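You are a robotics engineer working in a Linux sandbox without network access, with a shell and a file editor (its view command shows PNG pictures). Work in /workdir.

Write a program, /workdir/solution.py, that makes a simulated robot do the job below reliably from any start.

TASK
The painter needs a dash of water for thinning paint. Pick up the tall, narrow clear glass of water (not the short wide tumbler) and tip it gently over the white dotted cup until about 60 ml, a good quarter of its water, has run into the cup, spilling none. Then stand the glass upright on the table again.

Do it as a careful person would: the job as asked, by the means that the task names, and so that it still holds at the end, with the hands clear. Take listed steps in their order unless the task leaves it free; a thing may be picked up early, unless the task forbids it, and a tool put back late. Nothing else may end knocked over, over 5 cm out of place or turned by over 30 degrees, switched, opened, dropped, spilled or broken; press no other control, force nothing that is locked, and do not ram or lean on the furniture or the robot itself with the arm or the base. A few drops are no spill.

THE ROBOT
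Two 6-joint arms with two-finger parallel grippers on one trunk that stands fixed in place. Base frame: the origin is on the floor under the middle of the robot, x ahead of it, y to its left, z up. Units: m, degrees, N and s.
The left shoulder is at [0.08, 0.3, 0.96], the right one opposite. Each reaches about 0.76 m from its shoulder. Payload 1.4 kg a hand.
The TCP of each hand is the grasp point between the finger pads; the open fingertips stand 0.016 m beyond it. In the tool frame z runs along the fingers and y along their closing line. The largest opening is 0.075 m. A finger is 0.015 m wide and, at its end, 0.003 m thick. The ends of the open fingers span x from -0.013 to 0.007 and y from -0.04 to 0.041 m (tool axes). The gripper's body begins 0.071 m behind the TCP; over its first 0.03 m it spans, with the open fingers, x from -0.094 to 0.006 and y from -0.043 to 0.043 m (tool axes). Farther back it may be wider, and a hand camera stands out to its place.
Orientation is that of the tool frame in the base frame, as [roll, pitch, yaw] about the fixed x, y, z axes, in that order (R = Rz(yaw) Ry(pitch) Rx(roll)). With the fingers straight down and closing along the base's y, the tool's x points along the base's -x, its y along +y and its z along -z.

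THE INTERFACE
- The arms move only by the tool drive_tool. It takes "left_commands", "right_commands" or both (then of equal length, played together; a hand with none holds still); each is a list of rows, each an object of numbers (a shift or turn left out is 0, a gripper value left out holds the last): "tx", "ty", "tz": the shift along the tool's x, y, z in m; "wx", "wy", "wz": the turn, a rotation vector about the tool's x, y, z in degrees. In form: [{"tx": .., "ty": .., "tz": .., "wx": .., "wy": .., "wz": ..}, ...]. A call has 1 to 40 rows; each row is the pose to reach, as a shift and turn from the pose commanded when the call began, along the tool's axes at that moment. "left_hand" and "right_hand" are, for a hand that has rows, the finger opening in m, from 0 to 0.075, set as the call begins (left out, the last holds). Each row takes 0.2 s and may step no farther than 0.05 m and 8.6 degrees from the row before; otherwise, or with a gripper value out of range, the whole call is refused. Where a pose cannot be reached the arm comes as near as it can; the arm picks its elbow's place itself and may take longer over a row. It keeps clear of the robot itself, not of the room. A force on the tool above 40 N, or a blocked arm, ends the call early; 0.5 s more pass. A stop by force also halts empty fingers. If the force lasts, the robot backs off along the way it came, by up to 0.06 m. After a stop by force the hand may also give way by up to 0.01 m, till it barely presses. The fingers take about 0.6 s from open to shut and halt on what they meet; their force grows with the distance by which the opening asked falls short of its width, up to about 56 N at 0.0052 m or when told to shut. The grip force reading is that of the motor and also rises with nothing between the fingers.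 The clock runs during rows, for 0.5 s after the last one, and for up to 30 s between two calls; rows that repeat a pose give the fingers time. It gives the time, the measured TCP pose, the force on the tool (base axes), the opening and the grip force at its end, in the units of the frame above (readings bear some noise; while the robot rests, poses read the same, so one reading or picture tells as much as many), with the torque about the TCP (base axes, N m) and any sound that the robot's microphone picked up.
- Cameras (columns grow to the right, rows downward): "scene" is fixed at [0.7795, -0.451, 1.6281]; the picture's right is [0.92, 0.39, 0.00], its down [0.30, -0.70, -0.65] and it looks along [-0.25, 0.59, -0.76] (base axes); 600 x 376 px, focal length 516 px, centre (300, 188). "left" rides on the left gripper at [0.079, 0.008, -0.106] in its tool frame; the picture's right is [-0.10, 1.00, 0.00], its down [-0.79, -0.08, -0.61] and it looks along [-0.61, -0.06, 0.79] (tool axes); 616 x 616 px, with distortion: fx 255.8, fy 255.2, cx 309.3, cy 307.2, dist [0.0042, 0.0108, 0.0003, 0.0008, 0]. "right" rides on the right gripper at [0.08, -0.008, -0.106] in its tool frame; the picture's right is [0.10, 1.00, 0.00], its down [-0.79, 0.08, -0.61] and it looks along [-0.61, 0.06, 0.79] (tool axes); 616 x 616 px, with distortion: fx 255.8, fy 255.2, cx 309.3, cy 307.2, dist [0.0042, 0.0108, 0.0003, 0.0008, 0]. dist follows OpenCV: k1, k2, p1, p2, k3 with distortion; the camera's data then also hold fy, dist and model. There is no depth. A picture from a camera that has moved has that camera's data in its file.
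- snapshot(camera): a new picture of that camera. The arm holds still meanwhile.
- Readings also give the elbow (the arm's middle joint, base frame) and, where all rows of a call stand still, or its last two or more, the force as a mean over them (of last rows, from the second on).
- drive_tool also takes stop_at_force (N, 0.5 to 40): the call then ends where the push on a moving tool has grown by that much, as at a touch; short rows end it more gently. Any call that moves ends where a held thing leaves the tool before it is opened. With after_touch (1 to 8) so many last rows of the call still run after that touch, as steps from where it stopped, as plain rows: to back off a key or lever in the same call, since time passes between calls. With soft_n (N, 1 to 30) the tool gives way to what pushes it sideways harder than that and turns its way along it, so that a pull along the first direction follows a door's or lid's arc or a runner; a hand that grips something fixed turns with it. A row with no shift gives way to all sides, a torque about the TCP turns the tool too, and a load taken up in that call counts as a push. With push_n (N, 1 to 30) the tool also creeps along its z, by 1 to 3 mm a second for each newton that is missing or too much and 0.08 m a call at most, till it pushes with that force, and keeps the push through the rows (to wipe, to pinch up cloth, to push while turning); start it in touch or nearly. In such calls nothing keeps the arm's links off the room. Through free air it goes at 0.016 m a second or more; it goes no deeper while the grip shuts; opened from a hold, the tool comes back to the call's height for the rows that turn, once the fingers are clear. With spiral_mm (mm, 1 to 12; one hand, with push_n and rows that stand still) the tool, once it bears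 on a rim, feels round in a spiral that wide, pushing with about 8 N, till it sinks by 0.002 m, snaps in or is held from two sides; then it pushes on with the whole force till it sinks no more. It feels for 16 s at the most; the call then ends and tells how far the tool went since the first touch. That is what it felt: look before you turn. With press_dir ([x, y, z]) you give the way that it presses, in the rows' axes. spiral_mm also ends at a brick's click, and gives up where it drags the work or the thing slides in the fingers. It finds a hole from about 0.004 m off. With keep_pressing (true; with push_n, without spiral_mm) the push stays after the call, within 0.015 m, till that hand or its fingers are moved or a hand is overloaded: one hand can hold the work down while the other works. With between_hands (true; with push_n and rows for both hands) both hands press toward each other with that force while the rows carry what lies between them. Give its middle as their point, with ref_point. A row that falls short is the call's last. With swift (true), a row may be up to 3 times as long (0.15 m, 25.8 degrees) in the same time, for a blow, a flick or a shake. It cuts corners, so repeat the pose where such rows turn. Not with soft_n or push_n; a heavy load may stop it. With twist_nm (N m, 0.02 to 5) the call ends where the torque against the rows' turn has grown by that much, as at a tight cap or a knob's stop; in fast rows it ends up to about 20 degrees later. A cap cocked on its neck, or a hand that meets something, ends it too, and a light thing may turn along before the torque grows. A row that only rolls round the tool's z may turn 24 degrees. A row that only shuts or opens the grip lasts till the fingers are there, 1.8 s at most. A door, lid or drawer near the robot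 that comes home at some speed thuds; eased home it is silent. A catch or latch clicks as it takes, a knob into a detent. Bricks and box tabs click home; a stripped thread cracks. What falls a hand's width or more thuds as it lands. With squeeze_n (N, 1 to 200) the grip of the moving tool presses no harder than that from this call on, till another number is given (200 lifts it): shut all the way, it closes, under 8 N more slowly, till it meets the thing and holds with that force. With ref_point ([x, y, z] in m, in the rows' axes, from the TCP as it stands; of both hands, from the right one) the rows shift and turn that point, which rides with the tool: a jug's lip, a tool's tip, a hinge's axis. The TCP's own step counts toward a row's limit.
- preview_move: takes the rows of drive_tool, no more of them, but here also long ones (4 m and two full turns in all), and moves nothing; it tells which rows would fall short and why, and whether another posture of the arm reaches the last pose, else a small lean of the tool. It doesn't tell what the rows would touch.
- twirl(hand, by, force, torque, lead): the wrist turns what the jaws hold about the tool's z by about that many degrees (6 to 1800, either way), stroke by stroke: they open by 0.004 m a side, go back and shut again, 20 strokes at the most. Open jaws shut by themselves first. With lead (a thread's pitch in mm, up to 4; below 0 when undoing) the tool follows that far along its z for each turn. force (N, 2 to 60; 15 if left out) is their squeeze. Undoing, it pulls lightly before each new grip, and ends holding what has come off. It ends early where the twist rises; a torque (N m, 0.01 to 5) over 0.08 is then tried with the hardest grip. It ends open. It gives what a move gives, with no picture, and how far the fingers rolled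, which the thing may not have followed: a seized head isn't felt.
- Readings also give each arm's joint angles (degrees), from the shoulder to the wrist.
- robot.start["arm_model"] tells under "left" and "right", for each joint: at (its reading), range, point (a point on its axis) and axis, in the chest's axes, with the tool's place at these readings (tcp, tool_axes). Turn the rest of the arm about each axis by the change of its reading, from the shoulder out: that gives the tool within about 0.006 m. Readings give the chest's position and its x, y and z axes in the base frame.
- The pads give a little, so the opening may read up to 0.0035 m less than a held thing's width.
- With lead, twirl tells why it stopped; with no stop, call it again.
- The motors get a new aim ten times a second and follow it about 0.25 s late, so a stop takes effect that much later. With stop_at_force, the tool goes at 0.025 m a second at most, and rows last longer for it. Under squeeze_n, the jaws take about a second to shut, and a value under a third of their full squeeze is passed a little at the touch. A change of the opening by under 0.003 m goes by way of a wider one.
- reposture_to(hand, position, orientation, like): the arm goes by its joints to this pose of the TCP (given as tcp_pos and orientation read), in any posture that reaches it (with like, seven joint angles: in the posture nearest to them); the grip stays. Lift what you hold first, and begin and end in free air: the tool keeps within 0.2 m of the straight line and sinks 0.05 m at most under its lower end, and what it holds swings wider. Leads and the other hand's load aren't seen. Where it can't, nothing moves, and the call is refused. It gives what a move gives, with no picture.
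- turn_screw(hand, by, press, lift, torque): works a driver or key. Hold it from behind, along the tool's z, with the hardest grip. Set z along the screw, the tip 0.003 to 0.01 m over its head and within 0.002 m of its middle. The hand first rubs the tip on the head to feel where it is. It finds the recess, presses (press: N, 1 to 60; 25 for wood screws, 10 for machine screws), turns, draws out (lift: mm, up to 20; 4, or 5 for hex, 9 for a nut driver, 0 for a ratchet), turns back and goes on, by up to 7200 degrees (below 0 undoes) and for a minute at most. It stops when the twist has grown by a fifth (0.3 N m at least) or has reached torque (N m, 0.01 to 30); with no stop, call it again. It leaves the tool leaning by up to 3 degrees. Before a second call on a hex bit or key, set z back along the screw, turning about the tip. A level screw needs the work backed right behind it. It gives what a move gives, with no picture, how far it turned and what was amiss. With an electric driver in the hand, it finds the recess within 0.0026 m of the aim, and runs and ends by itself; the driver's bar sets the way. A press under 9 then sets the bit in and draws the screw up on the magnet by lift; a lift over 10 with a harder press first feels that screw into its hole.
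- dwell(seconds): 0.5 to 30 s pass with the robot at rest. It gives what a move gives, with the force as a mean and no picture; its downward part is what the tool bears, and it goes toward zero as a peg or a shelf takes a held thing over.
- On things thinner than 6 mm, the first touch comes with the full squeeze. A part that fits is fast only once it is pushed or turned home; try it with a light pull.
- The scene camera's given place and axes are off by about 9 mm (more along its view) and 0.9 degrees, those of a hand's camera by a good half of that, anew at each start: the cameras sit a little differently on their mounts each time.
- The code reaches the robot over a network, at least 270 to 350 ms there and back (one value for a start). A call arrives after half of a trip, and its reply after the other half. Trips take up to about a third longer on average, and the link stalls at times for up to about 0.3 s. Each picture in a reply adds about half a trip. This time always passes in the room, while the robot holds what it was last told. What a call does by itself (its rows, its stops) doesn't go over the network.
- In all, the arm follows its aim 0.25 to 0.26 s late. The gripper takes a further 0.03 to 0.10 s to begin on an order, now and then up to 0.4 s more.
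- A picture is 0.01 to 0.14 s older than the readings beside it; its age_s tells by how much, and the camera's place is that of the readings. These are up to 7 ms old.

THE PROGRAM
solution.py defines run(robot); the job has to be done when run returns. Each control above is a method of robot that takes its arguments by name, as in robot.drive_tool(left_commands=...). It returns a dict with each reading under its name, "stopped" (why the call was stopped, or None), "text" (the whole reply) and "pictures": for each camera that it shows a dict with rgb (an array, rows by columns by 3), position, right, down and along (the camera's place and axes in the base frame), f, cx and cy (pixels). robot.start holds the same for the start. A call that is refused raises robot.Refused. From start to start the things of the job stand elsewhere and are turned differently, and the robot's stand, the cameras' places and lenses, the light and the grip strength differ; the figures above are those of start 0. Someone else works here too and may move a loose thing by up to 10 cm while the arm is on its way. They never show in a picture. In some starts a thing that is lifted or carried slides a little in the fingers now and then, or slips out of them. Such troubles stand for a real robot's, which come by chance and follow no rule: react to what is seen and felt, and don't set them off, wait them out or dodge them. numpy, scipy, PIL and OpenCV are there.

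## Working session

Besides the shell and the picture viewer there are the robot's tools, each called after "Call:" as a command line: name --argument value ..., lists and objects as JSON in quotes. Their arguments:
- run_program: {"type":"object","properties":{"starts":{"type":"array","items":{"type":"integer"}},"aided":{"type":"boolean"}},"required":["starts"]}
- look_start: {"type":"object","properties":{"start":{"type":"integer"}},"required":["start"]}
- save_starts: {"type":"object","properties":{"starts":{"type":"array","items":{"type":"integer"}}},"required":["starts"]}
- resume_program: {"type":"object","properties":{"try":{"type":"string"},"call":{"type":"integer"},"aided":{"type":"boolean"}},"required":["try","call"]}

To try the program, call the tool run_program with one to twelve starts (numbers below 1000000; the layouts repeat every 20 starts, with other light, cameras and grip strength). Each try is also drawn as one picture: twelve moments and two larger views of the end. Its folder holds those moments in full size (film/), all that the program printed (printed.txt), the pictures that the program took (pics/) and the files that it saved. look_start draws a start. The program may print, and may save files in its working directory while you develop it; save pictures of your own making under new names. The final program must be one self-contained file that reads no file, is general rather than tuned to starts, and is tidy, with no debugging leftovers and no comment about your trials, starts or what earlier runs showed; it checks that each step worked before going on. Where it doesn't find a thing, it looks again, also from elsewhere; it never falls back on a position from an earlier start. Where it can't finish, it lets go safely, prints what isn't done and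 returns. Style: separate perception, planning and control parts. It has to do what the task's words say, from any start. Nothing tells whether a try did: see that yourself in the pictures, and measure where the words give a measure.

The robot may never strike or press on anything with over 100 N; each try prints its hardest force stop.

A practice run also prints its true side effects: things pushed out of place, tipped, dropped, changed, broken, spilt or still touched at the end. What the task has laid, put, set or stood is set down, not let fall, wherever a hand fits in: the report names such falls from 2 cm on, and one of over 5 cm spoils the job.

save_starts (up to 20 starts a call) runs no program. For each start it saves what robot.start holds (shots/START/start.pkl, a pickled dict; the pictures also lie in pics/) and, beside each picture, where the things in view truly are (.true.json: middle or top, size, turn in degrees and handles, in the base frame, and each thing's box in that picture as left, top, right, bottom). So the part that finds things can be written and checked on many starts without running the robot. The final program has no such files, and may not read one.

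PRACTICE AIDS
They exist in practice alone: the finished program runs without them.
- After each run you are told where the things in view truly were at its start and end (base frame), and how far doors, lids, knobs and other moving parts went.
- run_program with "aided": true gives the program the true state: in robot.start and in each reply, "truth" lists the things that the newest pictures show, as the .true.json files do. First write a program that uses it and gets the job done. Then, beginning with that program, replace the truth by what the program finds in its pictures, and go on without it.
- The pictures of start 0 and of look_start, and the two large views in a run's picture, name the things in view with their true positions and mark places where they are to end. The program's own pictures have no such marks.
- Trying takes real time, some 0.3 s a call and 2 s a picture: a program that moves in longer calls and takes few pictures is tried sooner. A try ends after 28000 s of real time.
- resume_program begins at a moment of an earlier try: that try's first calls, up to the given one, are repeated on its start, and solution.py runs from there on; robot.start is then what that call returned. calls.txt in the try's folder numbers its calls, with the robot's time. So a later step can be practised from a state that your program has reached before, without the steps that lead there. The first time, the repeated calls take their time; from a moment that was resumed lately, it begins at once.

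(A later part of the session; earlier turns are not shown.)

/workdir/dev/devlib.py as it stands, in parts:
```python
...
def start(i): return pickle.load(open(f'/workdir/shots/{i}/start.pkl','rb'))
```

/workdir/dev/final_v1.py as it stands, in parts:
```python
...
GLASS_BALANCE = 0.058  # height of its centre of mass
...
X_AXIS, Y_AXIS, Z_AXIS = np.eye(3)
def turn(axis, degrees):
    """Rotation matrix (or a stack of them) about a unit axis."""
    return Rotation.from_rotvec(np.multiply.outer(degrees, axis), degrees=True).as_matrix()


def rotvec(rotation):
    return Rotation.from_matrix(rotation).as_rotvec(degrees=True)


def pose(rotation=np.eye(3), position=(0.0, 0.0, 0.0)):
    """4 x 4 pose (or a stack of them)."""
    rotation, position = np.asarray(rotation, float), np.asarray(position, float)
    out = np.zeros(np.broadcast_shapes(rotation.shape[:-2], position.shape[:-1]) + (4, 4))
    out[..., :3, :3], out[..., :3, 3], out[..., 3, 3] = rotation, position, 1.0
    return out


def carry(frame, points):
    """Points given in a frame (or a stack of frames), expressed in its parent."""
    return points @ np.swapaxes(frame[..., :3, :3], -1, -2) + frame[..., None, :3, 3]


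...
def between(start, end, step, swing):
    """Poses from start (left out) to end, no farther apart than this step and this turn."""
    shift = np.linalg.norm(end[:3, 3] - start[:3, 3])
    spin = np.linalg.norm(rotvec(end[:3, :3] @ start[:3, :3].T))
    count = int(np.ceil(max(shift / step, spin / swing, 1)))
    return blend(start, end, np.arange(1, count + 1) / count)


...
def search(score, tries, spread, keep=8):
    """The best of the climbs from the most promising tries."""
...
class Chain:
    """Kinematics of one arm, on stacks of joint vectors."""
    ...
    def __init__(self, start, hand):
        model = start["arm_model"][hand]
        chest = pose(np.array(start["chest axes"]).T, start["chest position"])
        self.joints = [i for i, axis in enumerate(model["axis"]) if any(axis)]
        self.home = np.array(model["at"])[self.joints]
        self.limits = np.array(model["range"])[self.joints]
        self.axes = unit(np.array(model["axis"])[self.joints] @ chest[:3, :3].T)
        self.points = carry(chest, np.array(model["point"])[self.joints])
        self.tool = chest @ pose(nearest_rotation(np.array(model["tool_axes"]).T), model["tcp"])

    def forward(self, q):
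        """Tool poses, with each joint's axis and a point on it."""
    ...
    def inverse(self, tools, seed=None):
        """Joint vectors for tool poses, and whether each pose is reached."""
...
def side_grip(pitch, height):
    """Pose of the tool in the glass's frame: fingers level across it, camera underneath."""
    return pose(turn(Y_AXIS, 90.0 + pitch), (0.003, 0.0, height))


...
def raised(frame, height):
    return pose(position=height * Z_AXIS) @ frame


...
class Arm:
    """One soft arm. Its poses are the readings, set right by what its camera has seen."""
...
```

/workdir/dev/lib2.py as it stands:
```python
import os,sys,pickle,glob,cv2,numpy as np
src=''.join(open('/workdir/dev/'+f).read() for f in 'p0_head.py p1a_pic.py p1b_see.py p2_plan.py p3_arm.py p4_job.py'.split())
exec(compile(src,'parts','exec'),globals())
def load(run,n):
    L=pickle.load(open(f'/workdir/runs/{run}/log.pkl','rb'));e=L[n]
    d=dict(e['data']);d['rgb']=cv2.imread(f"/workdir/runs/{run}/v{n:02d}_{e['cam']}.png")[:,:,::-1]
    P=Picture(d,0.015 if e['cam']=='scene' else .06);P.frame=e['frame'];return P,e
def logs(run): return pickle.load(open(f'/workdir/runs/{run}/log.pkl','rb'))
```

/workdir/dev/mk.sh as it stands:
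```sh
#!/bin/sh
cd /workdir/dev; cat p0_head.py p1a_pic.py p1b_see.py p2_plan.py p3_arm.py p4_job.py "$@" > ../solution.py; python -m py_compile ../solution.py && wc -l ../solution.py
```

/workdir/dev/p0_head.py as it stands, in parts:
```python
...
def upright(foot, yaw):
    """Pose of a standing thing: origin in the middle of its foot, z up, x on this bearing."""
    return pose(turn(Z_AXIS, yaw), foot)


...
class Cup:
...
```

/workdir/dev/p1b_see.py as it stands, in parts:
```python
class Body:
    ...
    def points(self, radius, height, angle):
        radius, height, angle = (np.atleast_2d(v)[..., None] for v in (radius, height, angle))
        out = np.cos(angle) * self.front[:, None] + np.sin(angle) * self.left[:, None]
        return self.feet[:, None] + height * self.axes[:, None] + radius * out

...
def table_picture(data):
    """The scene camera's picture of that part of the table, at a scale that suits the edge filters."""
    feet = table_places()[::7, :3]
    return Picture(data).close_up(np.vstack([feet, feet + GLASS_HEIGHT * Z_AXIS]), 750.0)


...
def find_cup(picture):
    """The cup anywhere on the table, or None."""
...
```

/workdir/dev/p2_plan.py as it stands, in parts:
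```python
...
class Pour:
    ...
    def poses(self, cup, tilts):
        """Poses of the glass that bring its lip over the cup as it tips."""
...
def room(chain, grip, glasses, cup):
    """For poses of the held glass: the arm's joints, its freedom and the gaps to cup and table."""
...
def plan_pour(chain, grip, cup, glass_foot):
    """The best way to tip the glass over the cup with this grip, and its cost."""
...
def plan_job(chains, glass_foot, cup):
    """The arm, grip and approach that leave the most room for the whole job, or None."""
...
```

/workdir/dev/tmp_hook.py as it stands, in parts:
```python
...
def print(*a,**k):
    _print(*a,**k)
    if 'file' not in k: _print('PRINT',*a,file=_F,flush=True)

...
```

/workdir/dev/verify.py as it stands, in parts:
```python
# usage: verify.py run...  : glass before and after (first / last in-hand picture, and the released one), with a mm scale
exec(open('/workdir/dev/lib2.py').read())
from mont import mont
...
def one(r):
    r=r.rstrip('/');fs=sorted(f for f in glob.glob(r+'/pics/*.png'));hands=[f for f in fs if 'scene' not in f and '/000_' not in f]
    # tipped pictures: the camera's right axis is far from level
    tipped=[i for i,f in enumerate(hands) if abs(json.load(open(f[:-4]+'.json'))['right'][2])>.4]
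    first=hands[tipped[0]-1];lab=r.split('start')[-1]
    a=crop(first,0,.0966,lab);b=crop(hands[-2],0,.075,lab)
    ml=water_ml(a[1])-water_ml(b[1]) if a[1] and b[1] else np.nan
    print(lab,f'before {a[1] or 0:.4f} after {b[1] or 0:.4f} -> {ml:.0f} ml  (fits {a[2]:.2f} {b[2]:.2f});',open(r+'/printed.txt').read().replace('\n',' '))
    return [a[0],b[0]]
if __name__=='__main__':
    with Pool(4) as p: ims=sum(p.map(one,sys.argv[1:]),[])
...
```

```bash
cd /workdir/runs; grep -h "blocked" */trace.txt | grep move | cut -c1-150; echo; for r in 011_start30 015_start47 009_start38; do echo $r; grep -B4 "move.*blocked" $r/trace.txt | cut -c1-130; done; echo; cat 01[2-9]*/trace.txt 02*/trace.txt | grep " move" | grep -v blocked | awk '{for(i=1;i<=NF;i++) if($i=="gap") print $(i+1)}' | sort -n | uniq -c | tail -25 | tr '\n' ';'
```

```text
  move 14 t 53.1 W 5.0 gap 0 err -11,3,-28 dq 0,11,8,30,-2,3 w 0.061 stopped in row 17 (left hand): the arm was blocked; the commanded pose is now the
  move 3 t 55.9 W 5.0 gap 0 err -12,4,-27 dq 1,8,15,21,1,-2 w 0.0614 stopped in row 7 (left hand): the arm was blocked; the commanded pose is now the 
  move 7 t 49.1 W 5.0 gap 0 err -8,4,-28 dq 0,11,3,31,-1,0 w 0.0605 stopped in row 7 (left hand): the arm was blocked; the commanded pose is now the m
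  move 7 t 106.9 W 5.0 gap 0 err -7,5,-27 dq 0,16,-5,33,3,1 w 0.0605 stopped in row 7 (left hand): the arm was blocked; the commanded pose is now the 
  move 14 t 60.6 W 0.0 gap 0 err 21,-14,72 dq -1,-24,-12,-100,-8,4 w 0.06 stopped in row 14 (left hand): the arm was blocked; the commanded pose is no

011_start30
pick_up
  pic 7 left off 0,0,0,-3,2,-7 tall 684,-51,835 0 dott 656,160,798 0
    fit_glass 0.39 s0.39 d -1,0,0 lean [-0.2  0. ] tilt 0.2 foot 689,-47,768
    fit_glass 0.39 s0.39 d -1,0,25 lean [-0.2  0. ] tilt 0.3 foot 689,-47,768
  move 7 t 49.1 W 5.0 gap 0 err -8,4,-28 dq 0,11,3,31,-1,0 w 0.0605 stopped in row 7 (left hand): the arm was blocked; the command
--
    water_level 0.74 96.7
pick_up
  pic 17 left off 0,0,0,-2,2,-8 tall 671,-43,835 0 dott 656,160,798 0
    fit_glass 0.47 s0.47 d -1,0,0 lean [-1.   0.1] tilt 1.1 foot 674,-40,767
  move 7 t 106.9 W 5.0 gap 0 err -7,5,-27 dq 0,16,-5,33,3,1 w 0.0605 stopped in row 7 (left hand): the arm was blocked; the comman
015_start47
  move 3 t 52.0 W 5.0 gap 15 err 11,-7,36 dq 1,-16,-10,-33,1,1 w 0.06   
  pic 8 left off 0,0,0,-5,-1,6 tall 560,-12,835 0 dott 588,209,798 0
    fit_glass 0.14 s0.14 d 0,0,0 lean [ 0.5 -1. ] tilt 5.5 foot 585,-27,832
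    fit_glass 0.19 s0.22 d -10,0,31 lean [11.8 -0.6] tilt 6.1 foot 562,-13,838
  move 14 t 60.6 W 0.0 gap 0 err 21,-14,72 dq -1,-24,-12,-100,-8,4 w 0.06 stopped in row 14 (left hand): the arm was blocked; the 
009_start38
    water_level 0.71 96.4
pick_up
  pic 7 left off 0,1,2,21,5,-34 tall 747,27,835 0 dott 596,250,798 0
    fit_glass 0.58 s0.58 d 0,0,0 lean [ 0.  -0.1] tilt 0.2 foot 739,29,767
  move 14 t 53.1 W 5.0 gap 0 err -11,3,-28 dq 0,11,8,30,-2,3 w 0.061 stopped in row 17 (left hand): the arm was blocked; the comma
put_down
tilt_to 0.0
carry_to
  move 3 t 55.9 W 5.0 gap 0 err -12,4,-27 dq 1,8,15,21,1,-2 w 0.0614 stopped in row 7 (left hand): the arm was blocked; the comman

      7 35;     11 36;      3 37;      6 38;     12 39;     12 40;     18 41;     14 42;     24 43;      6 44;     14 45;     18 46;      9 47;      8 48;     10 49;      9 50;     19 51;     11 52;     10 53;     15 54;      7 55;      1 56;      1 57;      1 58;      1 60;
```

```bash
cd /workdir/dev; ./mk.sh dev_trace.py
```

```text
1291 ../solution.py
```

Call:
run_program --starts '[1016]' --aided true

```text
start 1016: the program ran to its end; ended at 560 s after 197 calls; force stops 0; side effects: none; picture: runs/025_start1016/film.png
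truly, at the start (base frame, m): tall glass middle [0.655, -0.025, 0.835], turned 23.0 degrees; dotted coffee cup middle [0.555, 0.129, 0.798], turned -150.0 degrees; painting table top [0.87, 0.2, 0.76], turned -90.0 degrees; eraser middle [0.75, -0.27, 0.766], turned -164.0 degrees; daisy sketch card middle [0.74, -0.185, 0.762], its own corners [[0.691, -0.144, 0.76], [0.684, -0.217, 0.76], [0.789, -0.226, 0.76], [0.795, -0.153, 0.76]], 100% lying open; plum paint marker middle [0.794, 0.263, 0.767], turned -125.0 degrees; white paint marker middle [0.808, 0.249, 0.768], turned -155.0 degrees; plum marker cap middle [0.813, 0.307, 0.769], turned -126.0 degrees; blank watercolour card middle [0.75, 0.535, 0.761], its own corners [[0.695, 0.568, 0.76], [0.7, 0.495, 0.76], [0.805, 0.502, 0.76], [0.8, 0.576, 0.76]], 100% lying open; white marker cap middle [0.825, 0.294, 0.769], turned -155.0 degrees
truly, at the end (base frame, m): tall glass middle [0.591, -0.101, 0.835], turned 84.0 degrees; dotted coffee cup middle [0.555, 0.129, 0.798], turned -150.0 degrees; daisy sketch card middle [0.74, -0.185, 0.762], its own corners [[0.691, -0.144, 0.76], [0.684, -0.217, 0.76], [0.789, -0.226, 0.76], [0.795, -0.153, 0.76]], 100% lying open; paper test strip middle [0.812, 0.019, 0.761], its own corners [[0.799, 0.098, 0.76], [0.804, -0.06, 0.76], [0.826, -0.059, 0.76], [0.82, 0.098, 0.76]], 100% lying open
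Trouble: the right arm was stopped: stopped in row 15 (right hand): the arm was blocked; the commanded pose is now the measured one.
Trouble: the right arm was stopped: stopped in row 13 (right hand): the arm was blocked; the commanded pose is now the measured one.
Trouble: the right arm was stopped: stopped in row 12 (right hand): the arm was blocked; the commanded pose is now the measured one.
Trouble: the right arm was stopped: stopped in row 12 (right hand): the arm was blocked; the commanded pose is now the measured one.
Trouble: the right arm was stopped: stopped in row 12 (right hand): the arm was blocked; the commanded pose is now the measured one.
Trouble: the left arm was stopped: stopped in row 13 (left hand): the held thing left the tool; the commanded pose is now the measured one.
Trouble: the right arm was stopped: stopped in row 15 (right hand): the arm was blocked; the commanded pose is now the measured one.
Trouble: the right arm was stopped: stopped in row 9 (right hand): the arm was blocked; the commanded pose is now the measured one.
Trouble: the left arm was stopped: stopped in row 15 (left hand): the held thing left the tool; the commanded pose is now the measured one.
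Not done: the cup has not got its water.
About 0 ml have left the glass.
```

```bash
cd /workdir/dev; ./mk.sh; md5sum ../solution.py; cd ../runs; r=$(ls -d 025*); grep -E "move.*W [1-9]|pick_up|PRINT|POUR|plan_job" $r/trace.txt | cut -c1-140
```

```text
1222 ../solution.py
576b32c551c94a99f27db91a77bc61eb  ../solution.py
    plan_job 0.68 right h0.082 yaw 24 cost 2.3
pick_up
  move 10 t 47.0 W 5.0 gap 55 err -1,-1,-8 dq 0,7,1,0,-1,1 w 0.0608   
  move 8 t 56.4 W 5.0 gap 45 err 0,1,4 dq 1,-5,2,-1,0,1 w 0.0608   
  move 12 t 67.8 W 5.0 gap 0 err -18,-9,-40 dq 1,20,5,48,0,8 w 0.0608 stopped in row 15 (right hand): the arm was blocked; the commanded pos
PRINT Trouble: the right arm was stopped: stopped in row 15 (right hand): the arm was blocked; the commanded pose is now the measured one.
  move 14 t 73.1 W 5.0 gap 41 err 0,-1,2 dq 0,-2,2,-1,0,1 w 0.0608   
  move 8 t 76.2 W 5.0 gap 55 err -2,-1,-11 dq 1,8,2,1,4,1 w 0.0608   
    plan_job 0.68 right h0.082 yaw 25 cost 2.3
pick_up
  move 10 t 142.2 W 5.0 gap 0 err -11,-4,-27 dq 1,11,5,32,-1,0 w 0.0605 stopped in row 13 (right hand): the arm was blocked; the commanded p
PRINT Trouble: the right arm was stopped: stopped in row 13 (right hand): the arm was blocked; the commanded pose is now the measured one.
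    plan_job 0.68 right h0.082 yaw 25 cost 2.3
pick_up
  move 9 t 202.9 W 5.0 gap 0 err -11,-5,-26 dq 0,11,6,32,-3,0 w 0.0605 stopped in row 12 (right hand): the arm was blocked; the commanded po
PRINT Trouble: the right arm was stopped: stopped in row 12 (right hand): the arm was blocked; the commanded pose is now the measured one.
    plan_job 0.68 right h0.082 yaw 25 cost 2.3
pick_up
  move 9 t 262.8 W 5.0 gap 0 err -11,-7,-26 dq -1,10,5,37,1,-1 w 0.0603 stopped in row 12 (right hand): the arm was blocked; the commanded p
PRINT Trouble: the right arm was stopped: stopped in row 12 (right hand): the arm was blocked; the commanded pose is now the measured one.
    plan_job 0.68 right h0.082 yaw 25 cost 2.4
pick_up
  move 9 t 324.3 W 5.0 gap 0 err -11,-6,-26 dq 0,10,6,35,3,2 w 0.0603 stopped in row 12 (right hand): the arm was blocked; the commanded pos
PRINT Trouble: the right arm was stopped: stopped in row 12 (right hand): the arm was blocked; the commanded pose is now the measured one.
    plan_job 0.68 left h0.082 yaw -25 cost 2.7
pick_up
  move 10 t 385.5 W 5.0 gap 0 err 15,-10,56 dq 1,-22,-11,-64,6,1 w 0.0 stopped in row 13 (left hand): the held thing left the tool; the comm
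PRINT Trouble: the left arm was stopped: stopped in row 13 (left hand): the held thing left the tool; the commanded pose is now the measured
    plan_job 0.68 right h0.082 yaw 20 cost 2.6
pick_up
  move 9 t 446.8 W 5.0 gap 50 err 0,-1,-5 dq -1,7,0,-5,-1,-1 w 0.0617   
  move 6 t 457.0 W 5.0 gap 45 err -1,2,4 dq 2,-5,0,3,2,0 w 0.0617   
  move 12 t 468.5 W 5.0 gap 0 err -18,-8,-39 dq 1,15,9,50,-5,8 w 0.0617 stopped in row 15 (right hand): the arm was blocked; the commanded p
PRINT Trouble: the right arm was stopped: stopped in row 15 (right hand): the arm was blocked; the commanded pose is now the measured one.
  move 14 t 473.9 W 5.0 gap 44 err -1,0,1 dq 0,-2,3,0,1,1 w 0.0617   
  move 6 t 477.1 W 5.0 gap 0 err -11,-5,-26 dq -1,13,4,31,-2,2 w 0.0615 stopped in row 9 (right hand): the arm was blocked; the commanded po
PRINT Trouble: the right arm was stopped: stopped in row 9 (right hand): the arm was blocked; the commanded pose is now the measured one.
    plan_job 0.68 left h0.082 yaw -37 cost 2.8
pick_up
  move 13 t 549.9 W 5.0 gap 0 err 17,-10,54 dq -2,-17,-14,-66,-3,2 w 0.0 stopped in row 15 (left hand): the held thing left the tool; the co
PRINT Trouble: the left arm was stopped: stopped in row 15 (left hand): the held thing left the tool; the commanded pose is now the measured
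PRINT Not done: the cup has not got its water.
PRINT About 0 ml have left the glass.
```

```bash
cd /workdir/runs; for f in 01[2-9]*/trace.txt 02[01]*/trace.txt; do echo -n "$(dirname $f | cut -c1-3,10-) "; grep -E "^plan_job|  plan_job" $f | head -1 | awk '{printf "%s ",substr($3,1,1)}'; grep -E "move.*W [1-9]" $f | grep -v stopped | head -7 | awk '{split($10,e,","); printf "%s(%s) ",$8,e[3]}'; echo; done; grep -n "" 025_start1016/calls.txt | sed -n 12,17p
```

```text
01328 l 54(-9) 36(4) 52(-4) 53(0) 53(-1) 55(-2) 54(-1) 
01335 r 48(-2) 48(1) 42(4) 41(1) 40(0) 39(-1) 39(-1) 
01430 l 54(-8) 45(3) 56(-6) 50(4) 49(-1) 40(3) 48(-3) 
01441 r 45(-15) 52(-1) 50(1) 47(1) 46(-5) 36(11) 32(-3) 
01442 l 46(-1) 43(-4) 46(1) 43(4) 39(0) 33(0) 40(2) 
01443 l 54(-7) 43(-2) 50(0) 43(7) 43(-2) 31(2) 45(-1) 
01445 l 46(-1) 48(-3) 46(1) 43(1) 41(-1) 38(4) 45(-3) 
01446 l 47(-5) 44(-2) 52(-2) 49(3) 43(4) 35(1) 39(0) 
01541 r 44(-8) 51(-1) 51(0) 47(2) 53(-8) 43(8) 35(0) 
01547 l 8(37) 15(36) 2(39) 49(-3) 37(3) 47(-2) 43(2) 
01549 l 8(36) 51(-5) 39(1) 45(2) 42(3) 41(-2) 33(-1) 
01551 r 43(-2) 46(0) 34(2) 29(2) 29(-3) 36(4) 36(-2) 
01552 l 49(-3) 46(-3) 50(1) 47(3) 46(-2) 36(2) 42(2) 
01553 l 54(-8) 39(7) 54(-7) 46(5) 46(-1) 36(3) 46(-4) 
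01747 l 47(-2) 40(-1) 49(-3) 45(4) 42(-1) 34(1) 41(2) 
01840 r 55(-8) 55(-1) 49(4) 47(1) 53(-8) 50(1) 49(-1) 
01848 l 52(-7) 35(4) 50(-4) 51(0) 44(2) 32(1) 45(0) 
01850 l 54(-8) 43(4) 41(5) 52(-8) 40(7) 53(-9) 41(8) 
01851 r 43(-1) 43(2) 35(0) 30(0) 32(-5) 36(5) 33(1) 
01858 l 55(-9) 45(-2) 51(0) 53(-1) 46(2) 34(4) 45(1) 
01935 r 11(33) 50(-4) 46(3) 42(4) 40(1) 46(-8) 40(5) 
01950 l 53(-8) 43(4) 53(-4) 49(1) 51(-4) 36(9) 46(-3) 
02042 l 48(-4) 42(-2) 47(1) 36(4) 43(2) 49(-3) 41(-1) 
02130 l 10(35) 
02150 l 53(-9) 58(-9) 51(-7) 57(-8) 51(-6) 60(-10) 
12:12 35.5 s snapshot
13:13 39.9 s drive_tool
14:14 40.2 s snapshot
15:15 47.0 s drive_tool
16:16 47.3 s snapshot
17:17 50.4 s snapshot
```

```bash
cd /workdir; cat > solution.py <<'E'
import numpy as np
from scipy.spatial.transform import Rotation as R
def run(robot):
    def rd(r): return np.array(r['right_tcp_pos']),R.from_euler('xyz',r['right_orientation'],degrees=True)
    p,q=rd(robot.start);st={'p':p.copy(),'q':q,'m':p.copy()}
    def go(dzs,tag='',**o):
        rows=[dict(zip(('tx','ty','tz'),st['q'].inv().apply([0,0,d]).tolist())) for d in dzs]
        r=robot.drive_tool(right_commands=rows,**o);st['p']=st['p']+[0,0,dzs[-1]]
        p,q=rd(r);print(tag,f"gap {np.linalg.norm(st['p']-p)*1e3:.1f} ang {np.degrees((q*st['q'].inv()).magnitude()):.1f} z {p[2]:.4f} F {r['right_wrist_force']} t {r['clock']}",(r['stopped'] or '')[:60])
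        if r['stopped']: print(r['text'][:600] if tag=='a' else '');st['p'],st['q']=p,q
        return r['stopped']
    go([.015,.03,.044],'a')
    for i in range(20):
        if go([.003],'a'): break
    go([.015,.03,.044],'b')
    for i in range(20):
        if go([.003,.003,.003,.003],'b'): break
    go(list(np.linspace(.01,.085,10)),'c')
E

```

```text
(no output)
```

Call:
resume_program --try "025_start1016" --call 13

```text
start 1016: the program ran to its end; ended at 90 s after 33 calls; force stops 0; side effects: brush jar is still touched; picture: runs/026_start1016/film.png
truly, at the start (base frame, m): tall glass middle [0.655, -0.025, 0.835], turned 23.0 degrees; dotted coffee cup middle [0.555, 0.129, 0.798], turned -150.0 degrees; painting table top [0.87, 0.2, 0.76], turned -90.0 degrees; eraser middle [0.75, -0.27, 0.766], turned -164.0 degrees; daisy sketch card middle [0.74, -0.185, 0.762], its own corners [[0.691, -0.144, 0.76], [0.684, -0.217, 0.76], [0.789, -0.226, 0.76], [0.795, -0.153, 0.76]], 100% lying open; plum paint marker middle [0.794, 0.263, 0.767], turned -125.0 degrees; white paint marker middle [0.808, 0.249, 0.768], turned -155.0 degrees; plum marker cap middle [0.813, 0.307, 0.769], turned -126.0 degrees; blank watercolour card middle [0.75, 0.535, 0.761], its own corners [[0.695, 0.568, 0.76], [0.7, 0.495, 0.76], [0.805, 0.502, 0.76], [0.8, 0.576, 0.76]], 100% lying open; white marker cap middle [0.825, 0.294, 0.769], turned -155.0 degrees
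truly, at the end (base frame, m): tall glass middle [0.621, -0.04, 0.972], turned 23.0 degrees; dotted coffee cup middle [0.555, 0.129, 0.798], turned -150.0 degrees; painting table top [0.87, 0.2, 0.76], turned -90.0 degrees; daisy sketch card middle [0.74, -0.185, 0.762], its own corners [[0.691, -0.144, 0.76], [0.684, -0.217, 0.76], [0.789, -0.226, 0.76], [0.795, -0.153, 0.76]], 100% lying open; paper test strip middle [0.812, 0.019, 0.761], its own corners [[0.799, 0.098, 0.76], [0.804, -0.06, 0.76], [0.826, -0.059, 0.76], [0.82, 0.098, 0.76]], 100% lying open; eraser middle [0.75, -0.27, 0.766], turned -164.0 degrees; pink paint marker middle [0.856, 0.111, 0.766], turned -110.0 degrees; orange paint marker middle [0.898, 0.006, 0.767], turned -123.0 degrees; gold marker cap middle [0.902, -0.096, 0.768], turned -124.0 degrees; pink marker cap middle [0.828, 0.161, 0.768], turned 147.0 degrees; gold metallic marker middle [0.928, -0.056, 0.767], turned -124.0 degrees; yellow marker cap middle [0.92, 0.096, 0.767], turned -123.0 degrees; white paint marker middle [0.808, 0.249, 0.768], turned -155.0 degrees; plum paint marker middle [0.794, 0.263, 0.767], turned -125.0 degrees; stained backing sheet middle [0.826, 0.23, 0.76], its own corners [[0.716, 0.335, 0.76], [0.694, 0.155, 0.761], [0.937, 0.125, 0.761], [0.959, 0.306, 0.76]], 100% lying open; green paint marker middle [0.969, 0.061, 0.767], turned -106.0 degrees
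1.9 ang 4.4 z 0.8680 F [-1.9, -1.0, -5.3] t 41.3 
a gap 44.8 ang 5.1 z 0.8684 F [0.2, -0.8, -7.9] t 42.4 
a gap 47.8 ang 5.5 z 0.8684 F [1.4, 0.3, -7.2] t 43.4 
a gap 50.9 ang 6.2 z 0.8686 F [0.8, -0.5, -5.9] t 44.4 
a gap 54.1 ang 6.6 z 0.8685 F [0.9, 0.0, -7.1] t 45.5 
a gap 56.7 ang 7.1 z 0.8691 F [1.5, 1.4, -7.4] t 46.6 
a gap 59.9 ang 7.5 z 0.8691 F [-0.4, 0.0, -7.2] t 47.6 
a gap 62.6 ang 8.0 z 0.8695 F [0.5, -1.1, -8.0] t 48.7 
a gap 65.5 ang 8.5 z 0.8698 F [0.3, -0.3, -7.0] t 49.8 
a gap 68.3 ang 8.9 z 0.8701 F [3.0, 1.7, -8.0] t 50.8 
a gap 75.4 ang 9.9 z 0.8663 F [-0.2, -1.2, -0.5] t 52.4 stopped in row 1 (right hand): the arm was blocked; the comm
clock: 52.4
left_tcp_pos: [0.3011, 0.4209, 0.9807]
left_orientation: [179.4, 10.3, -155.0]
left_wrist_force: [0.7, -0.1, -0.7]
left_torque: [-0.01, -0.02, 0.03]
left_width: 0.075
left_grasp_force: 0.1
left_joint angles: [-26.2, -0.5, 0.0, 104.1, 66.1, 90.3, -1.2]
left_elbow: [0.0761, 0.3079, 1.2242]
right_tcp_pos: [0.6307, -0.0253, 0.8663]
right_orientation: [178.0, 65.2, -157.9]
right_wrist_force: [-0.2, -1.2, -0.5]
right_torque: [0.01, 0.04, 0.0]
right_width: 0.0608
right_grasp_force: 53.0
right_joint angles: [26.0, 48.2, 0.0, 86.4, -19.8, 91.5, 1.6]
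right_elbow: [0.2552, -0.2049, 1.136]
rig
b gap 44.3 ang 5.5 z 0.8683 F [-1.0, -0.1, -7.5] t 53.8 
b gap 47.7 ang 6.3 z 0.8683 F [0.0, -0.5, -7.5] t 55.4 
b gap 50.7 ang 6.7 z 0.8686 F [1.2, -0.3, -6.7] t 57.1 
b gap 53.8 ang 7.2 z 0.8688 F [0.2, 0.0, -7.6] t 58.8 
b gap 57.1 ang 7.7 z 0.8688 F [0.7, -0.5, -7.5] t 60.4 
b gap 60.3 ang 8.3 z 0.8691 F [-0.3, 0.9, -7.4] t 62.0 
b gap 62.4 ang 8.6 z 0.8700 F [0.6, 0.7, -7.8] t 63.7 
b gap 64.2 ang 8.8 z 0.8714 F [1.2, 0.7, -8.3] t 65.3 
b gap 63.7 ang 8.9 z 0.8747 F [-0.3, 0.4, -8.5] t 67.0 
b gap 64.0 ang 8.8 z 0.8775 F [-0.3, 1.2, -7.9] t 68.6 
b gap 63.6 ang 8.8 z 0.8807 F [-1.1, 0.4, -8.1] t 70.2 
b gap 63.1 ang 8.8 z 0.8842 F [0.9, -0.1, -9.0] t 71.9 
b gap 63.0 ang 8.8 z 0.8872 F [0.5, -0.2, -7.7] t 73.5 
b gap 62.9 ang 8.7 z 0.8903 F [0.5, 0.1, -7.1] t 75.2 
b gap 62.6 ang 8.7 z 0.8933 F [-0.6, -0.3, -8.0] t 76.8 
b gap 63.9 ang 8.9 z 0.8950 F [-0.5, 0.0, -7.6] t 78.5 
b gap 63.7 ang 8.8 z 0.8981 F [1.0, -0.2, -8.4] t 80.2 
b gap 63.2 ang 8.8 z 0.9017 F [-0.3, -0.1, -8.0] t 81.8 
b gap 63.2 ang 8.8 z 0.9046 F [-0.1, 0.0, -7.9] t 83.5 
b gap 63.1 ang 8.9 z 0.9076 F [-0.3, 0.9, -7.2] t 85.1 
b gap 63.1 ang 8.8 z 0.9106 F [-0.1, 0.6, -8.9] t 86.8 
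c gap 54.0 ang 7.9 z 1.0030 F [-2.5, -1.3, -7.5] t 89.7
```

```bash
cd /workdir; cp dev/final_v1.py solution.py
```

```text
(no output)
```

```bash
cd /workdir; cat > dev/xp_head.py <<'E'

import pickle,re
START=pickle.load(open('/workdir/shots/16/start.pkl','rb'))
class X:
    def __init__(s,robot,hand):
        s.r,s.h,s.c=robot,hand,Chain(START,hand);s.note(robot.start);s.cmd=s.T.copy()
    def note(s,r):
        s.rep=r;s.T=pose(Rotation.from_euler('xyz',r[s.h+'_orientation'],degrees=True).as_matrix(),r[s.h+'_tcp_pos'])
        s.q=s.c.inverse(s.T[None],np.array(r[s.h+'_joint angles'])[s.c.joints])[0][0]
    def to(s,T):
        s.note(s.r.reposture_to(hand=s.h,position=T[:3,3].tolist(),orientation=Rotation.from_matrix(T[:3,:3]).as_euler('xyz',True).tolist()));s.cmd=T
    def gap(s,C):
        return f"gap {np.linalg.norm((C-s.T)[:3,3])*1e3:.1f} ang {np.linalg.norm(rotvec(C[:3,:3]@s.T[:3,:3].T)):.1f} dq {(s.c.inverse(C[None],s.q)[0][0]-s.q).round(1)}"
    def go(s,Ts,**o):
        st=np.linalg.inv(s.cmd)@np.array(Ts);t=s.rep['clock']
        rows=[dict(zip(("tx","ty","tz","wx","wy","wz"),r)) for r in np.hstack([st[:,:3,3],rotvec(st[:,:3,:3])]).tolist()]
        s.note(s.r.drive_tool(**{s.h+'_commands':rows},**o));why=s.rep['stopped'];s.dt=s.rep['clock']-t
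        n=int(re.search(r'row (\d+)',why).group(1)) if why and 'row' in why else len(Ts)
        s.last=Ts[min(n,len(Ts))-1];s.cmd=s.T.copy() if why else Ts[-1];return why and f'{n}/{len(Ts)} '+why.split(':')[1][:22]
E
python - <<'E'
import pickle;s=pickle.load(open('/workdir/shots/16/start.pkl','rb'))
open('/workdir/dev/xp_head.py','w').write(open('/workdir/dev/xp_head.py').read()) if 0 else None
keep={k:s[k] for k in ('arm_model','chest axes','chest position')}
t=open('/workdir/dev/xp_head.py').read().replace("pickle.load(open('/workdir/shots/16/start.pkl','rb'))",repr(keep))
open('/workdir/dev/xp_head.py','w').write(t);print(len(t))
E
cat > dev/xp1.py <<'E'
def run(robot):
    a=X(robot,'left');a.go([a.cmd]*4,left_hand=0.0)
    for x,y,pitch in ((.5,.36,180),(.66,.42,180),(.62,.40,140)):
        T=pose(turn(Y_AXIS,pitch),(x,y,.81))
        for mode in ('ramp','single'):
            a.to(raised(T,.04));a.go([T])
            if mode=='ramp':
                why=a.go([raised(T,-.0035*i) for i in range(1,41)]);print(x,mode,why,a.gap(a.last),f'dt {a.dt:.1f}')
            else:
                a.go([raised(T,-.02*i) for i in range(1,4)]);g=''
                for i in range(20):
                    why=a.go([raised(a.cmd,-.004)])
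                    if why: break
                    g=a.gap(a.last)
                print(x,mode,why,'before',g,f'dt {a.dt:.1f}')
E
cat dev/final_v1.py dev/xp_head.py dev/xp1.py > solution.py; python -m py_compile solution.py
```

```text
2784
```

Call:
resume_program --try "025_start1016" --call 13

```text
start 1016: the program crashed; ended at 80 s after 28 calls; force stops 0; side effects: brush jar is still touched; picture: runs/027_start1016/film.png
truly, at the start (base frame, m): tall glass middle [0.655, -0.025, 0.835], turned 23.0 degrees; dotted coffee cup middle [0.555, 0.129, 0.798], turned -150.0 degrees; painting table top [0.87, 0.2, 0.76], turned -90.0 degrees; eraser middle [0.75, -0.27, 0.766], turned -164.0 degrees; daisy sketch card middle [0.74, -0.185, 0.762], its own corners [[0.691, -0.144, 0.76], [0.684, -0.217, 0.76], [0.789, -0.226, 0.76], [0.795, -0.153, 0.76]], 100% lying open; plum paint marker middle [0.794, 0.263, 0.767], turned -125.0 degrees; white paint marker middle [0.808, 0.249, 0.768], turned -155.0 degrees; plum marker cap middle [0.813, 0.307, 0.769], turned -126.0 degrees; blank watercolour card middle [0.75, 0.535, 0.761], its own corners [[0.695, 0.568, 0.76], [0.7, 0.495, 0.76], [0.805, 0.502, 0.76], [0.8, 0.576, 0.76]], 100% lying open; white marker cap middle [0.825, 0.294, 0.769], turned -155.0 degrees
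truly, at the end (base frame, m): tall glass middle [0.655, -0.025, 0.835], turned 24.0 degrees; dotted coffee cup middle [0.555, 0.129, 0.798], turned -150.0 degrees; painting table top [0.87, 0.2, 0.76], turned -90.0 degrees; paper test strip middle [0.812, 0.019, 0.761], its own corners [[0.799, 0.098, 0.76], [0.804, -0.06, 0.76], [0.826, -0.059, 0.76], [0.82, 0.098, 0.76]], 100% lying open; daisy sketch card middle [0.74, -0.185, 0.762], its own corners [[0.691, -0.144, 0.76], [0.684, -0.217, 0.76], [0.789, -0.226, 0.76], [0.795, -0.153, 0.76]], 100% lying open; pink paint marker middle [0.856, 0.111, 0.766], turned -110.0 degrees; orange paint marker middle [0.898, 0.006, 0.767], turned -123.0 degrees; yellow paint marker middle [0.893, 0.056, 0.767], turned -123.0 degrees; pink marker cap middle [0.828, 0.161, 0.768], turned 147.0 degrees; gold marker cap middle [0.902, -0.096, 0.768], turned -124.0 degrees; gold metallic marker middle [0.928, -0.056, 0.767], turned -124.0 degrees; orange marker cap middle [0.924, 0.047, 0.767], turned -123.0 degrees; red paint marker middle [0.925, 0.075, 0.767], turned -126.0 degrees; yellow marker cap middle [0.92, 0.096, 0.767], turned -123.0 degrees; white paint marker middle [0.808, 0.249, 0.768], turned -155.0 degrees; blank watercolour card middle [0.75, 0.535, 0.761], its own corners [[0.695, 0.568, 0.76], [0.7, 0.495, 0.76], [0.805, 0.502, 0.76], [0.8, 0.576, 0.76]], 100% lying open
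0.5 ramp 40/40  the arm was blocked ( gap 106.7 ang 3.3 dq [ -0.1  10.9   3.4 -17.5  -0.8  -0.3] dt 9.2
0.5 single 1/1  the arm was blocked ( before gap 96.0 ang 1.4 dq [ -0.2   9.9   3.4 -14.5  -0.7  -0.3] dt 1.4
Traceback (most recent call last):
  File "solution.py", line 1247, in run
    a.to(raised(T,.04));a.go([T])
    ~~~~^^^^^^^^^^^^^^^
  File "solution.py", line 1233, in to
    s.note(s.r.reposture_to(hand=s.h,position=T[:3,3].tolist(),orientation=Rotation.from_matrix(T[:3,:3]).as_euler('xyz',True).tolist()));s.cmd=T
           ~~~~~~~~~~~~~~~~^^^^^^^^^^^^^^^^^^^^^^^^^^^^^^^^^^^^^^^^^^^^^^^^^^^^^^^^^^^^^^^^^^^^^^^^^^^^^^^^^^^^^^^^^^^^^^^^^^^^^^^^^^^^^
Refused: it found no way there; nothing moved
```

```bash
cd /workdir; cp dev/final_v1.py solution.py
```

```text
(no output)
```

```bash
cd /workdir; cat > dev/xp1.py <<'E'
def run(robot):
    a=X(robot,'left');a.go([a.cmd]*4,left_hand=0.0)
    for x,y,pitch in ((.58,.38,160),(.58,.38,140),(.66,.42,145),(.5,.36,150)):
      try:
        T=pose(turn(Y_AXIS,pitch),(x,y,.81))
        a.go(between(a.cmd,raised(a.T,.05),.03,6));a.to(raised(T,.04));a.go([T])
        a.go([raised(T,-.02*i) for i in range(1,4)]);g=''
        for i in range(40):
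            why=a.go([raised(a.cmd,-.003)])
            if why: break
            g=a.gap(a.last)+f" F {a.rep['left_wrist_force']}"
        print(x,pitch,why,'before',g,f'dt {a.dt:.1f}')
      except robot.Refused as e: print(e)
    a.go(between(a.cmd,raised(a.T,.05),.03,6))
E
cat dev/final_v1.py dev/xp_head.py dev/xp1.py > solution.py; python -m py_compile solution.py
```

```text
(no output)
```

Call:
resume_program --try "025_start1016" --call 13

```text
start 1016: the program ran to its end; ended at 154 s after 101 calls; force stops 4, the hardest at 42 N; side effects: brush jar is still touched; picture: runs/028_start1016/film.png
truly, at the start (base frame, m): tall glass middle [0.655, -0.025, 0.835], turned 23.0 degrees; dotted coffee cup middle [0.555, 0.129, 0.798], turned -150.0 degrees; painting table top [0.87, 0.2, 0.76], turned -90.0 degrees; eraser middle [0.75, -0.27, 0.766], turned -164.0 degrees; daisy sketch card middle [0.74, -0.185, 0.762], its own corners [[0.691, -0.144, 0.76], [0.684, -0.217, 0.76], [0.789, -0.226, 0.76], [0.795, -0.153, 0.76]], 100% lying open; plum paint marker middle [0.794, 0.263, 0.767], turned -125.0 degrees; white paint marker middle [0.808, 0.249, 0.768], turned -155.0 degrees; plum marker cap middle [0.813, 0.307, 0.769], turned -126.0 degrees; blank watercolour card middle [0.75, 0.535, 0.761], its own corners [[0.695, 0.568, 0.76], [0.7, 0.495, 0.76], [0.805, 0.502, 0.76], [0.8, 0.576, 0.76]], 100% lying open; white marker cap middle [0.825, 0.294, 0.769], turned -155.0 degrees
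truly, at the end (base frame, m): tall glass middle [0.656, -0.025, 0.835], turned 24.0 degrees; dotted coffee cup middle [0.555, 0.129, 0.798], turned -150.0 degrees; painting table top [0.87, 0.2, 0.76], turned -90.0 degrees; paper test strip middle [0.812, 0.019, 0.761], its own corners [[0.799, 0.098, 0.76], [0.804, -0.06, 0.76], [0.826, -0.059, 0.76], [0.82, 0.098, 0.76]], 100% lying open; daisy sketch card middle [0.74, -0.185, 0.762], its own corners [[0.691, -0.144, 0.76], [0.684, -0.217, 0.76], [0.789, -0.226, 0.76], [0.795, -0.153, 0.76]], 100% lying open; pink paint marker middle [0.856, 0.111, 0.766], turned -110.0 degrees; orange paint marker middle [0.898, 0.006, 0.767], turned -123.0 degrees; yellow paint marker middle [0.893, 0.056, 0.767], turned -123.0 degrees; pink marker cap middle [0.828, 0.161, 0.768], turned 147.0 degrees; gold marker cap middle [0.902, -0.096, 0.768], turned -124.0 degrees; gold metallic marker middle [0.928, -0.056, 0.767], turned -124.0 degrees; orange marker cap middle [0.924, 0.047, 0.767], turned -123.0 degrees; red paint marker middle [0.925, 0.075, 0.767], turned -126.0 degrees; yellow marker cap middle [0.92, 0.096, 0.767], turned -123.0 degrees; white paint marker middle [0.808, 0.249, 0.768], turned -155.0 degrees; blank watercolour card middle [0.75, 0.535, 0.761], its own corners [[0.695, 0.568, 0.76], [0.7, 0.495, 0.76], [0.805, 0.502, 0.76], [0.8, 0.576, 0.76]], 100% lying open
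0.58 160 1/1  the force on the tool before gap 92.2 ang 0.8 dq [  0.    9.9   2.8 -13.6  -0.2  -0.1] F [-19.7, -2.5, 32.6] dt 1.1
0.58 140 1/1  the force on the tool before gap 62.5 ang 7.1 dq [0.1 5.5 0.5 1.1 0.3 0.1] F [-14.2, -2.0, 18.3] dt 1.3
0.66 145 1/1  the force on the tool before gap 98.6 ang 8.6 dq [-0.   6.9  3.  -1.3  0.4 -0.3] F [-17.3, -3.2, 18.9] dt 1.2
0.5 150 1/1  the force on the tool before gap 48.0 ang 0.3 dq [ 0.1  7.8  0.4 -7.8  0.1  0.2] F [-19.6, -2.2, 32.7] dt 1.1
```

```bash
cd /workdir; cp dev/final_v1.py solution.py
```

```text
(no output)
```

```bash
cd /workdir; cat > dev/xp1.py <<'E'
def run(robot):
    a=X(robot,'right');c=a.c;fk=lambda q:c.forward(np.atleast_2d(q))[0]
    print('empty',a.gap(a.cmd))
    T=raised(a.T,.07);q=c.inverse(T[None],a.q)[0][0];a.to(a.T)
    G=np.linalg.inv(side_grip(20,.082));cen=carry(G,GLASS_BALANCE*Z_AXIS[None])[0]
    sag=c.sag(q[None],5.0,cen)[0];print('sag',sag.round(1));sg=np.sign(sag)*Arm.LIFTING
    qc=q-sag;path=list(np.linspace(a.q,qc,14)[1:])+[qc]*2;qc=qc+sg*1.5
    print(a.go(fk(np.array(path+[qc]))),a.gap(a.last))
    for j in (3,2,1):
        for i in range(3): qc=qc+.5*sg*np.eye(6)[j];why=a.go(fk(qc))
        print('down',j,why,a.gap(a.last))
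    for j in (1,2,3):
        for i in range(7):
            qc=qc-.4*sg*np.eye(6)[j];why=a.go(fk(qc))
            if why: break
            g=a.gap(a.last)
        print('up',j,why,g)
        if why: break
        for i in range(3): qc=qc+1.0*sg*np.eye(6)[j];why=a.go(fk(qc))
        print('down',j,why,a.gap(a.last))
E
cat dev/final_v1.py dev/xp_head.py dev/xp1.py > solution.py; python -m py_compile solution.py
```

```text
(no output)
```

Call:
resume_program --try "025_start1016" --call 13

```text
start 1016: the program ran to its end; ended at 58 s after 14 calls; force stops 0; side effects: brush jar is still touched; picture: runs/029_start1016/film.png
truly, at the start (base frame, m): tall glass middle [0.655, -0.025, 0.835], turned 23.0 degrees; dotted coffee cup middle [0.555, 0.129, 0.798], turned -150.0 degrees; painting table top [0.87, 0.2, 0.76], turned -90.0 degrees; eraser middle [0.75, -0.27, 0.766], turned -164.0 degrees; daisy sketch card middle [0.74, -0.185, 0.762], its own corners [[0.691, -0.144, 0.76], [0.684, -0.217, 0.76], [0.789, -0.226, 0.76], [0.795, -0.153, 0.76]], 100% lying open; plum paint marker middle [0.794, 0.263, 0.767], turned -125.0 degrees; white paint marker middle [0.808, 0.249, 0.768], turned -155.0 degrees; plum marker cap middle [0.813, 0.307, 0.769], turned -126.0 degrees; blank watercolour card middle [0.75, 0.535, 0.761], its own corners [[0.695, 0.568, 0.76], [0.7, 0.495, 0.76], [0.805, 0.502, 0.76], [0.8, 0.576, 0.76]], 100% lying open; white marker cap middle [0.825, 0.294, 0.769], turned -155.0 degrees
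truly, at the end (base frame, m): tall glass middle [0.626, -0.038, 0.839], turned 23.0 degrees; dotted coffee cup middle [0.555, 0.129, 0.798], turned -150.0 degrees; painting table top [0.87, 0.2, 0.76], turned -90.0 degrees; daisy sketch card middle [0.74, -0.185, 0.762], its own corners [[0.691, -0.144, 0.76], [0.684, -0.217, 0.76], [0.789, -0.226, 0.76], [0.795, -0.153, 0.76]], 100% lying open; paper test strip middle [0.812, 0.019, 0.761], its own corners [[0.799, 0.098, 0.76], [0.804, -0.06, 0.76], [0.826, -0.059, 0.76], [0.82, 0.098, 0.76]], 100% lying open; pink paint marker middle [0.856, 0.111, 0.766], turned -110.0 degrees; orange paint marker middle [0.898, 0.006, 0.767], turned -123.0 degrees; yellow paint marker middle [0.893, 0.056, 0.767], turned -123.0 degrees; gold marker cap middle [0.902, -0.096, 0.768], turned -124.0 degrees; pink marker cap middle [0.828, 0.161, 0.768], turned 147.0 degrees; gold metallic marker middle [0.928, -0.056, 0.767], turned -124.0 degrees; orange marker cap middle [0.924, 0.047, 0.767], turned -123.0 degrees; red paint marker middle [0.925, 0.075, 0.767], turned -126.0 degrees; yellow marker cap middle [0.92, 0.096, 0.767], turned -123.0 degrees; white paint marker middle [0.808, 0.249, 0.768], turned -155.0 degrees; plum paint marker middle [0.794, 0.263, 0.767], turned -125.0 degrees
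empty gap 0.0 ang 0.0 dq [0. 0. 0. 0. 0. 0.]
sag [-0.   2.3  1.6  6.3 -0.  -0. ]
None gap 52.4 ang 8.3 dq [-0.  -2.1 -0.9 -5.3 -0.1 -0.1]
down 3 None gap 54.0 ang 8.4 dq [ 0.  -2.1 -1.2 -5.1  0.  -0.1]
down 2 None gap 54.4 ang 8.6 dq [ 0.1 -2.1 -1.1 -5.4  0.1 -0.1]
down 1 None gap 46.2 ang 7.9 dq [-0.  -1.2 -1.3 -5.5  0.  -0. ]
up 1 1/1  the arm was blocked;  gap 53.0 ang 8.5 dq [ 0.1 -2.  -1.  -5.5  0.1 -0. ]
```

```bash
cd /workdir; cp dev/final_v1.py solution.py; grep -E "move" runs/025_start1016/trace.txt | head -8 | cut -c1-100
```

```text
  move 17 t 14.0 W 0.0 gap 6 err -1,1,-2 dq 1,1,0,1,1,4 w 0.075   
  move 6 t 25.9 W 0.0 gap 8 err 0,-1,1 dq -1,-1,3,-7,0,-1 w 0.075   
  move 4 t 30.8 W 0.0 gap 6 err -1,-1,-1 dq 1,-1,1,5,2,-2 w 0.075   
  move 5 t 35.2 W 0.0 gap 7 err 1,-1,0 dq -2,-1,-2,6,-3,-1 w 0.075   
  move 10 t 47.0 W 5.0 gap 55 err -1,-1,-8 dq 0,7,1,0,-1,1 w 0.0608   
  move 8 t 56.4 W 5.0 gap 45 err 0,1,4 dq 1,-5,2,-1,0,1 w 0.0608   
  move 12 t 67.8 W 5.0 gap 0 err -18,-9,-40 dq 1,20,5,48,0,8 w 0.0608 stopped in row 15 (right hand)
  move 14 t 73.1 W 5.0 gap 41 err 0,-1,2 dq 0,-2,2,-1,0,1 w 0.0608   
```

```bash
cd /workdir/dev; cat > ad1.py <<'E'
exec(open('/workdir/dev/lib2.py').read())
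import json
from multiprocessing import Pool
def layout(n):
    s=pickle.load(open(f'/workdir/shots/{n}/start.pkl','rb'));t={}
    for f in glob.glob(f'/workdir/shots/{n}/pics/*.true.json'):
        d=json.load(open(f));d=d if isinstance(d,list) else next(v for v in d.values() if isinstance(v,list))
        t.update({x['name']:x for x in d})
    g,c=t['tall glass'],t['dotted coffee cup']
    return s,np.r_[g['centre'][:2],.76],c
def ang(chain,q,grip,W=5.0):
    cen=carry(np.linalg.inv(grip),GLASS_BALANCE*Z_AXIS[None])[0]
    a=chain.forward(q)[0];b=chain.forward(q+chain.sag(q,W,cen))[0]
    return np.linalg.norm(rotvec(a[:,:3,:3]@np.swapaxes(b[:,:3,:3],1,2)),axis=1)
def job(n):
    s,foot,c=layout(n);chains={h:Chain(s,h) for h in('left','right')}
    d=dict(s['pictures']['scene']);cup=find_cup(table_picture(d));cup=Cup(np.r_[c['centre'][:2],.76],cup.handle)
    return s and {k:s[k] for k in ('arm_model','chest axes','chest position')},foot,cup.foot,cup.handle
if __name__=='__main__':
    if not os.path.exists('lay.pkl'):
        with Pool(4) as p: pickle.dump(p.map(job,range(20)),open('lay.pkl','wb'))
    def show(a):
        n,(s,foot,cf,h)=a;cup=Cup(cf,h);chains={h:Chain(s,h) for h in('left','right')}
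        p=plan_job(chains,foot,cup);ch=chains[p.hand];pour,cost=plan_pour(ch,p.grip,cup,foot)
        G=np.concatenate([[raised(upright(foot,p.yaw),.03)],pour.poses(cup,(0,35,52,68))]);q,fr,cg,tg=room(ch,p.grip,G,cup)
        return f"{n:2d} {p.hand[0]} pitch {np.degrees(np.arcsin(-p.grip[2,2])):.0f} cost {p.cost:.1f} reach {np.linalg.norm((foot-ch.points[0])[:2]):.2f} ang {ang(ch,q,p.grip).round(1)} q5 {q[:2,4].round()} spin {pour.spin} rise {pour.rise} free {fr.min():.0f} cupgap {cg.min()*1e3:.0f}"
    with Pool(4) as p: print('\n'.join(p.map(show,list(enumerate(pickle.load(open('lay.pkl','rb')))))))
E
OMP_NUM_THREADS=1 python ad1.py
```

```text
 0 r pitch 15 cost 3.4 reach 0.73 ang [10.4  9.5 10.   9.6  9. ] q5 [90. 59.] spin -65 rise 0.056 free 31 cupgap 23
 1 r pitch 20 cost 3.8 reach 0.63 ang [8.7 9.8 9.4 8.7 8. ] q5 [55. 77.] spin -75 rise 0.056 free 29 cupgap 23
 2 l pitch 20 cost 3.2 reach 0.58 ang [9.4 7.9 9.3 9.2 8.7] q5 [ 90. 128.] spin -75 rise 0.056 free 42 cupgap 24
 3 l pitch 20 cost 3.0 reach 0.65 ang [9.7 8.1 9.4 9.3 8.8] q5 [ 90. 127.] spin -75 rise 0.056 free 44 cupgap 24
 4 l pitch 20 cost 2.7 reach 0.59 ang [9.4 8.4 9.6 9.5 9.1] q5 [ 90. 125.] spin -75 rise 0.056 free 49 cupgap 21
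 5 l pitch 20 cost 2.6 reach 0.55 ang [8.8 8.3 9.  8.5 7.9] q5 [115. 126.] spin -65 rise 0.056 free 52 cupgap 25
 6 l pitch 10 cost 4.9 reach 0.63 ang [ 9.1  9.  10.4 10.4 10.1] q5 [128. 127.] spin -75 rise 0.056 free 44 cupgap 23
 7 l pitch 20 cost 2.6 reach 0.59 ang [9.4 8.3 9.5 9.4 9. ] q5 [ 90. 126.] spin -75 rise 0.056 free 48 cupgap 24
 8 l pitch 20 cost 3.1 reach 0.70 ang [ 9.9  7.5  9.7 10.3 10.3] q5 [102. 140.] spin -75 rise 0.056 free 38 cupgap 24
 9 l pitch 20 cost 2.8 reach 0.63 ang [9.6 8.  9.4 9.3 8.8] q5 [ 90. 127.] spin -75 rise 0.056 free 43 cupgap 24
10 l pitch 20 cost 2.9 reach 0.72 ang [10.1  8.8  9.8  9.7  9.3] q5 [ 90. 122.] spin -75 rise 0.056 free 32 cupgap 24
11 l pitch 20 cost 2.8 reach 0.60 ang [9.  8.4 9.6 9.4 9. ] q5 [114. 125.] spin -75 rise 0.056 free 49 cupgap 24
12 l pitch 20 cost 2.4 reach 0.61 ang [9.5 8.3 9.6 9.4 9. ] q5 [ 90. 125.] spin -75 rise 0.056 free 48 cupgap 24
13 l pitch 20 cost 2.6 reach 0.66 ang [9.7 8.7 9.8 9.6 9.2] q5 [102. 123.] spin -75 rise 0.056 free 49 cupgap 24
14 r pitch 20 cost 2.3 reach 0.67 ang [9.8 9.  9.9 9.8 9.4] q5 [90. 58.] spin -75 rise 0.056 free 49 cupgap 24
15 r pitch 20 cost 2.7 reach 0.57 ang [9.3 9.4 9.1 8.4 7.7] q5 [90. 75.] spin -75 rise 0.056 free 51 cupgap 25
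16 r pitch 20 cost 2.4 reach 0.66 ang [9.8 9.  9.4 8.9 8.3] q5 [90. 58.] spin -65 rise 0.056 free 53 cupgap 25
17 r pitch 20 cost 2.8 reach 0.55 ang [8.7 9.2 8.4 7.4 6.5] q5 [115.  75.] spin -65 rise 0.056 free 52 cupgap 25
18 l pitch 10 cost 4.4 reach 0.74 ang [10.7  8.7 10.2 10.2  9.9] q5 [ 90. 129.] spin -75 rise 0.056 free 29 cupgap 23
19 l pitch 20 cost 3.0 reach 0.66 ang [9.8 8.1 9.4 9.3 8.8] q5 [ 90. 127.] spin -75 rise 0.056 free 45 cupgap 24
```

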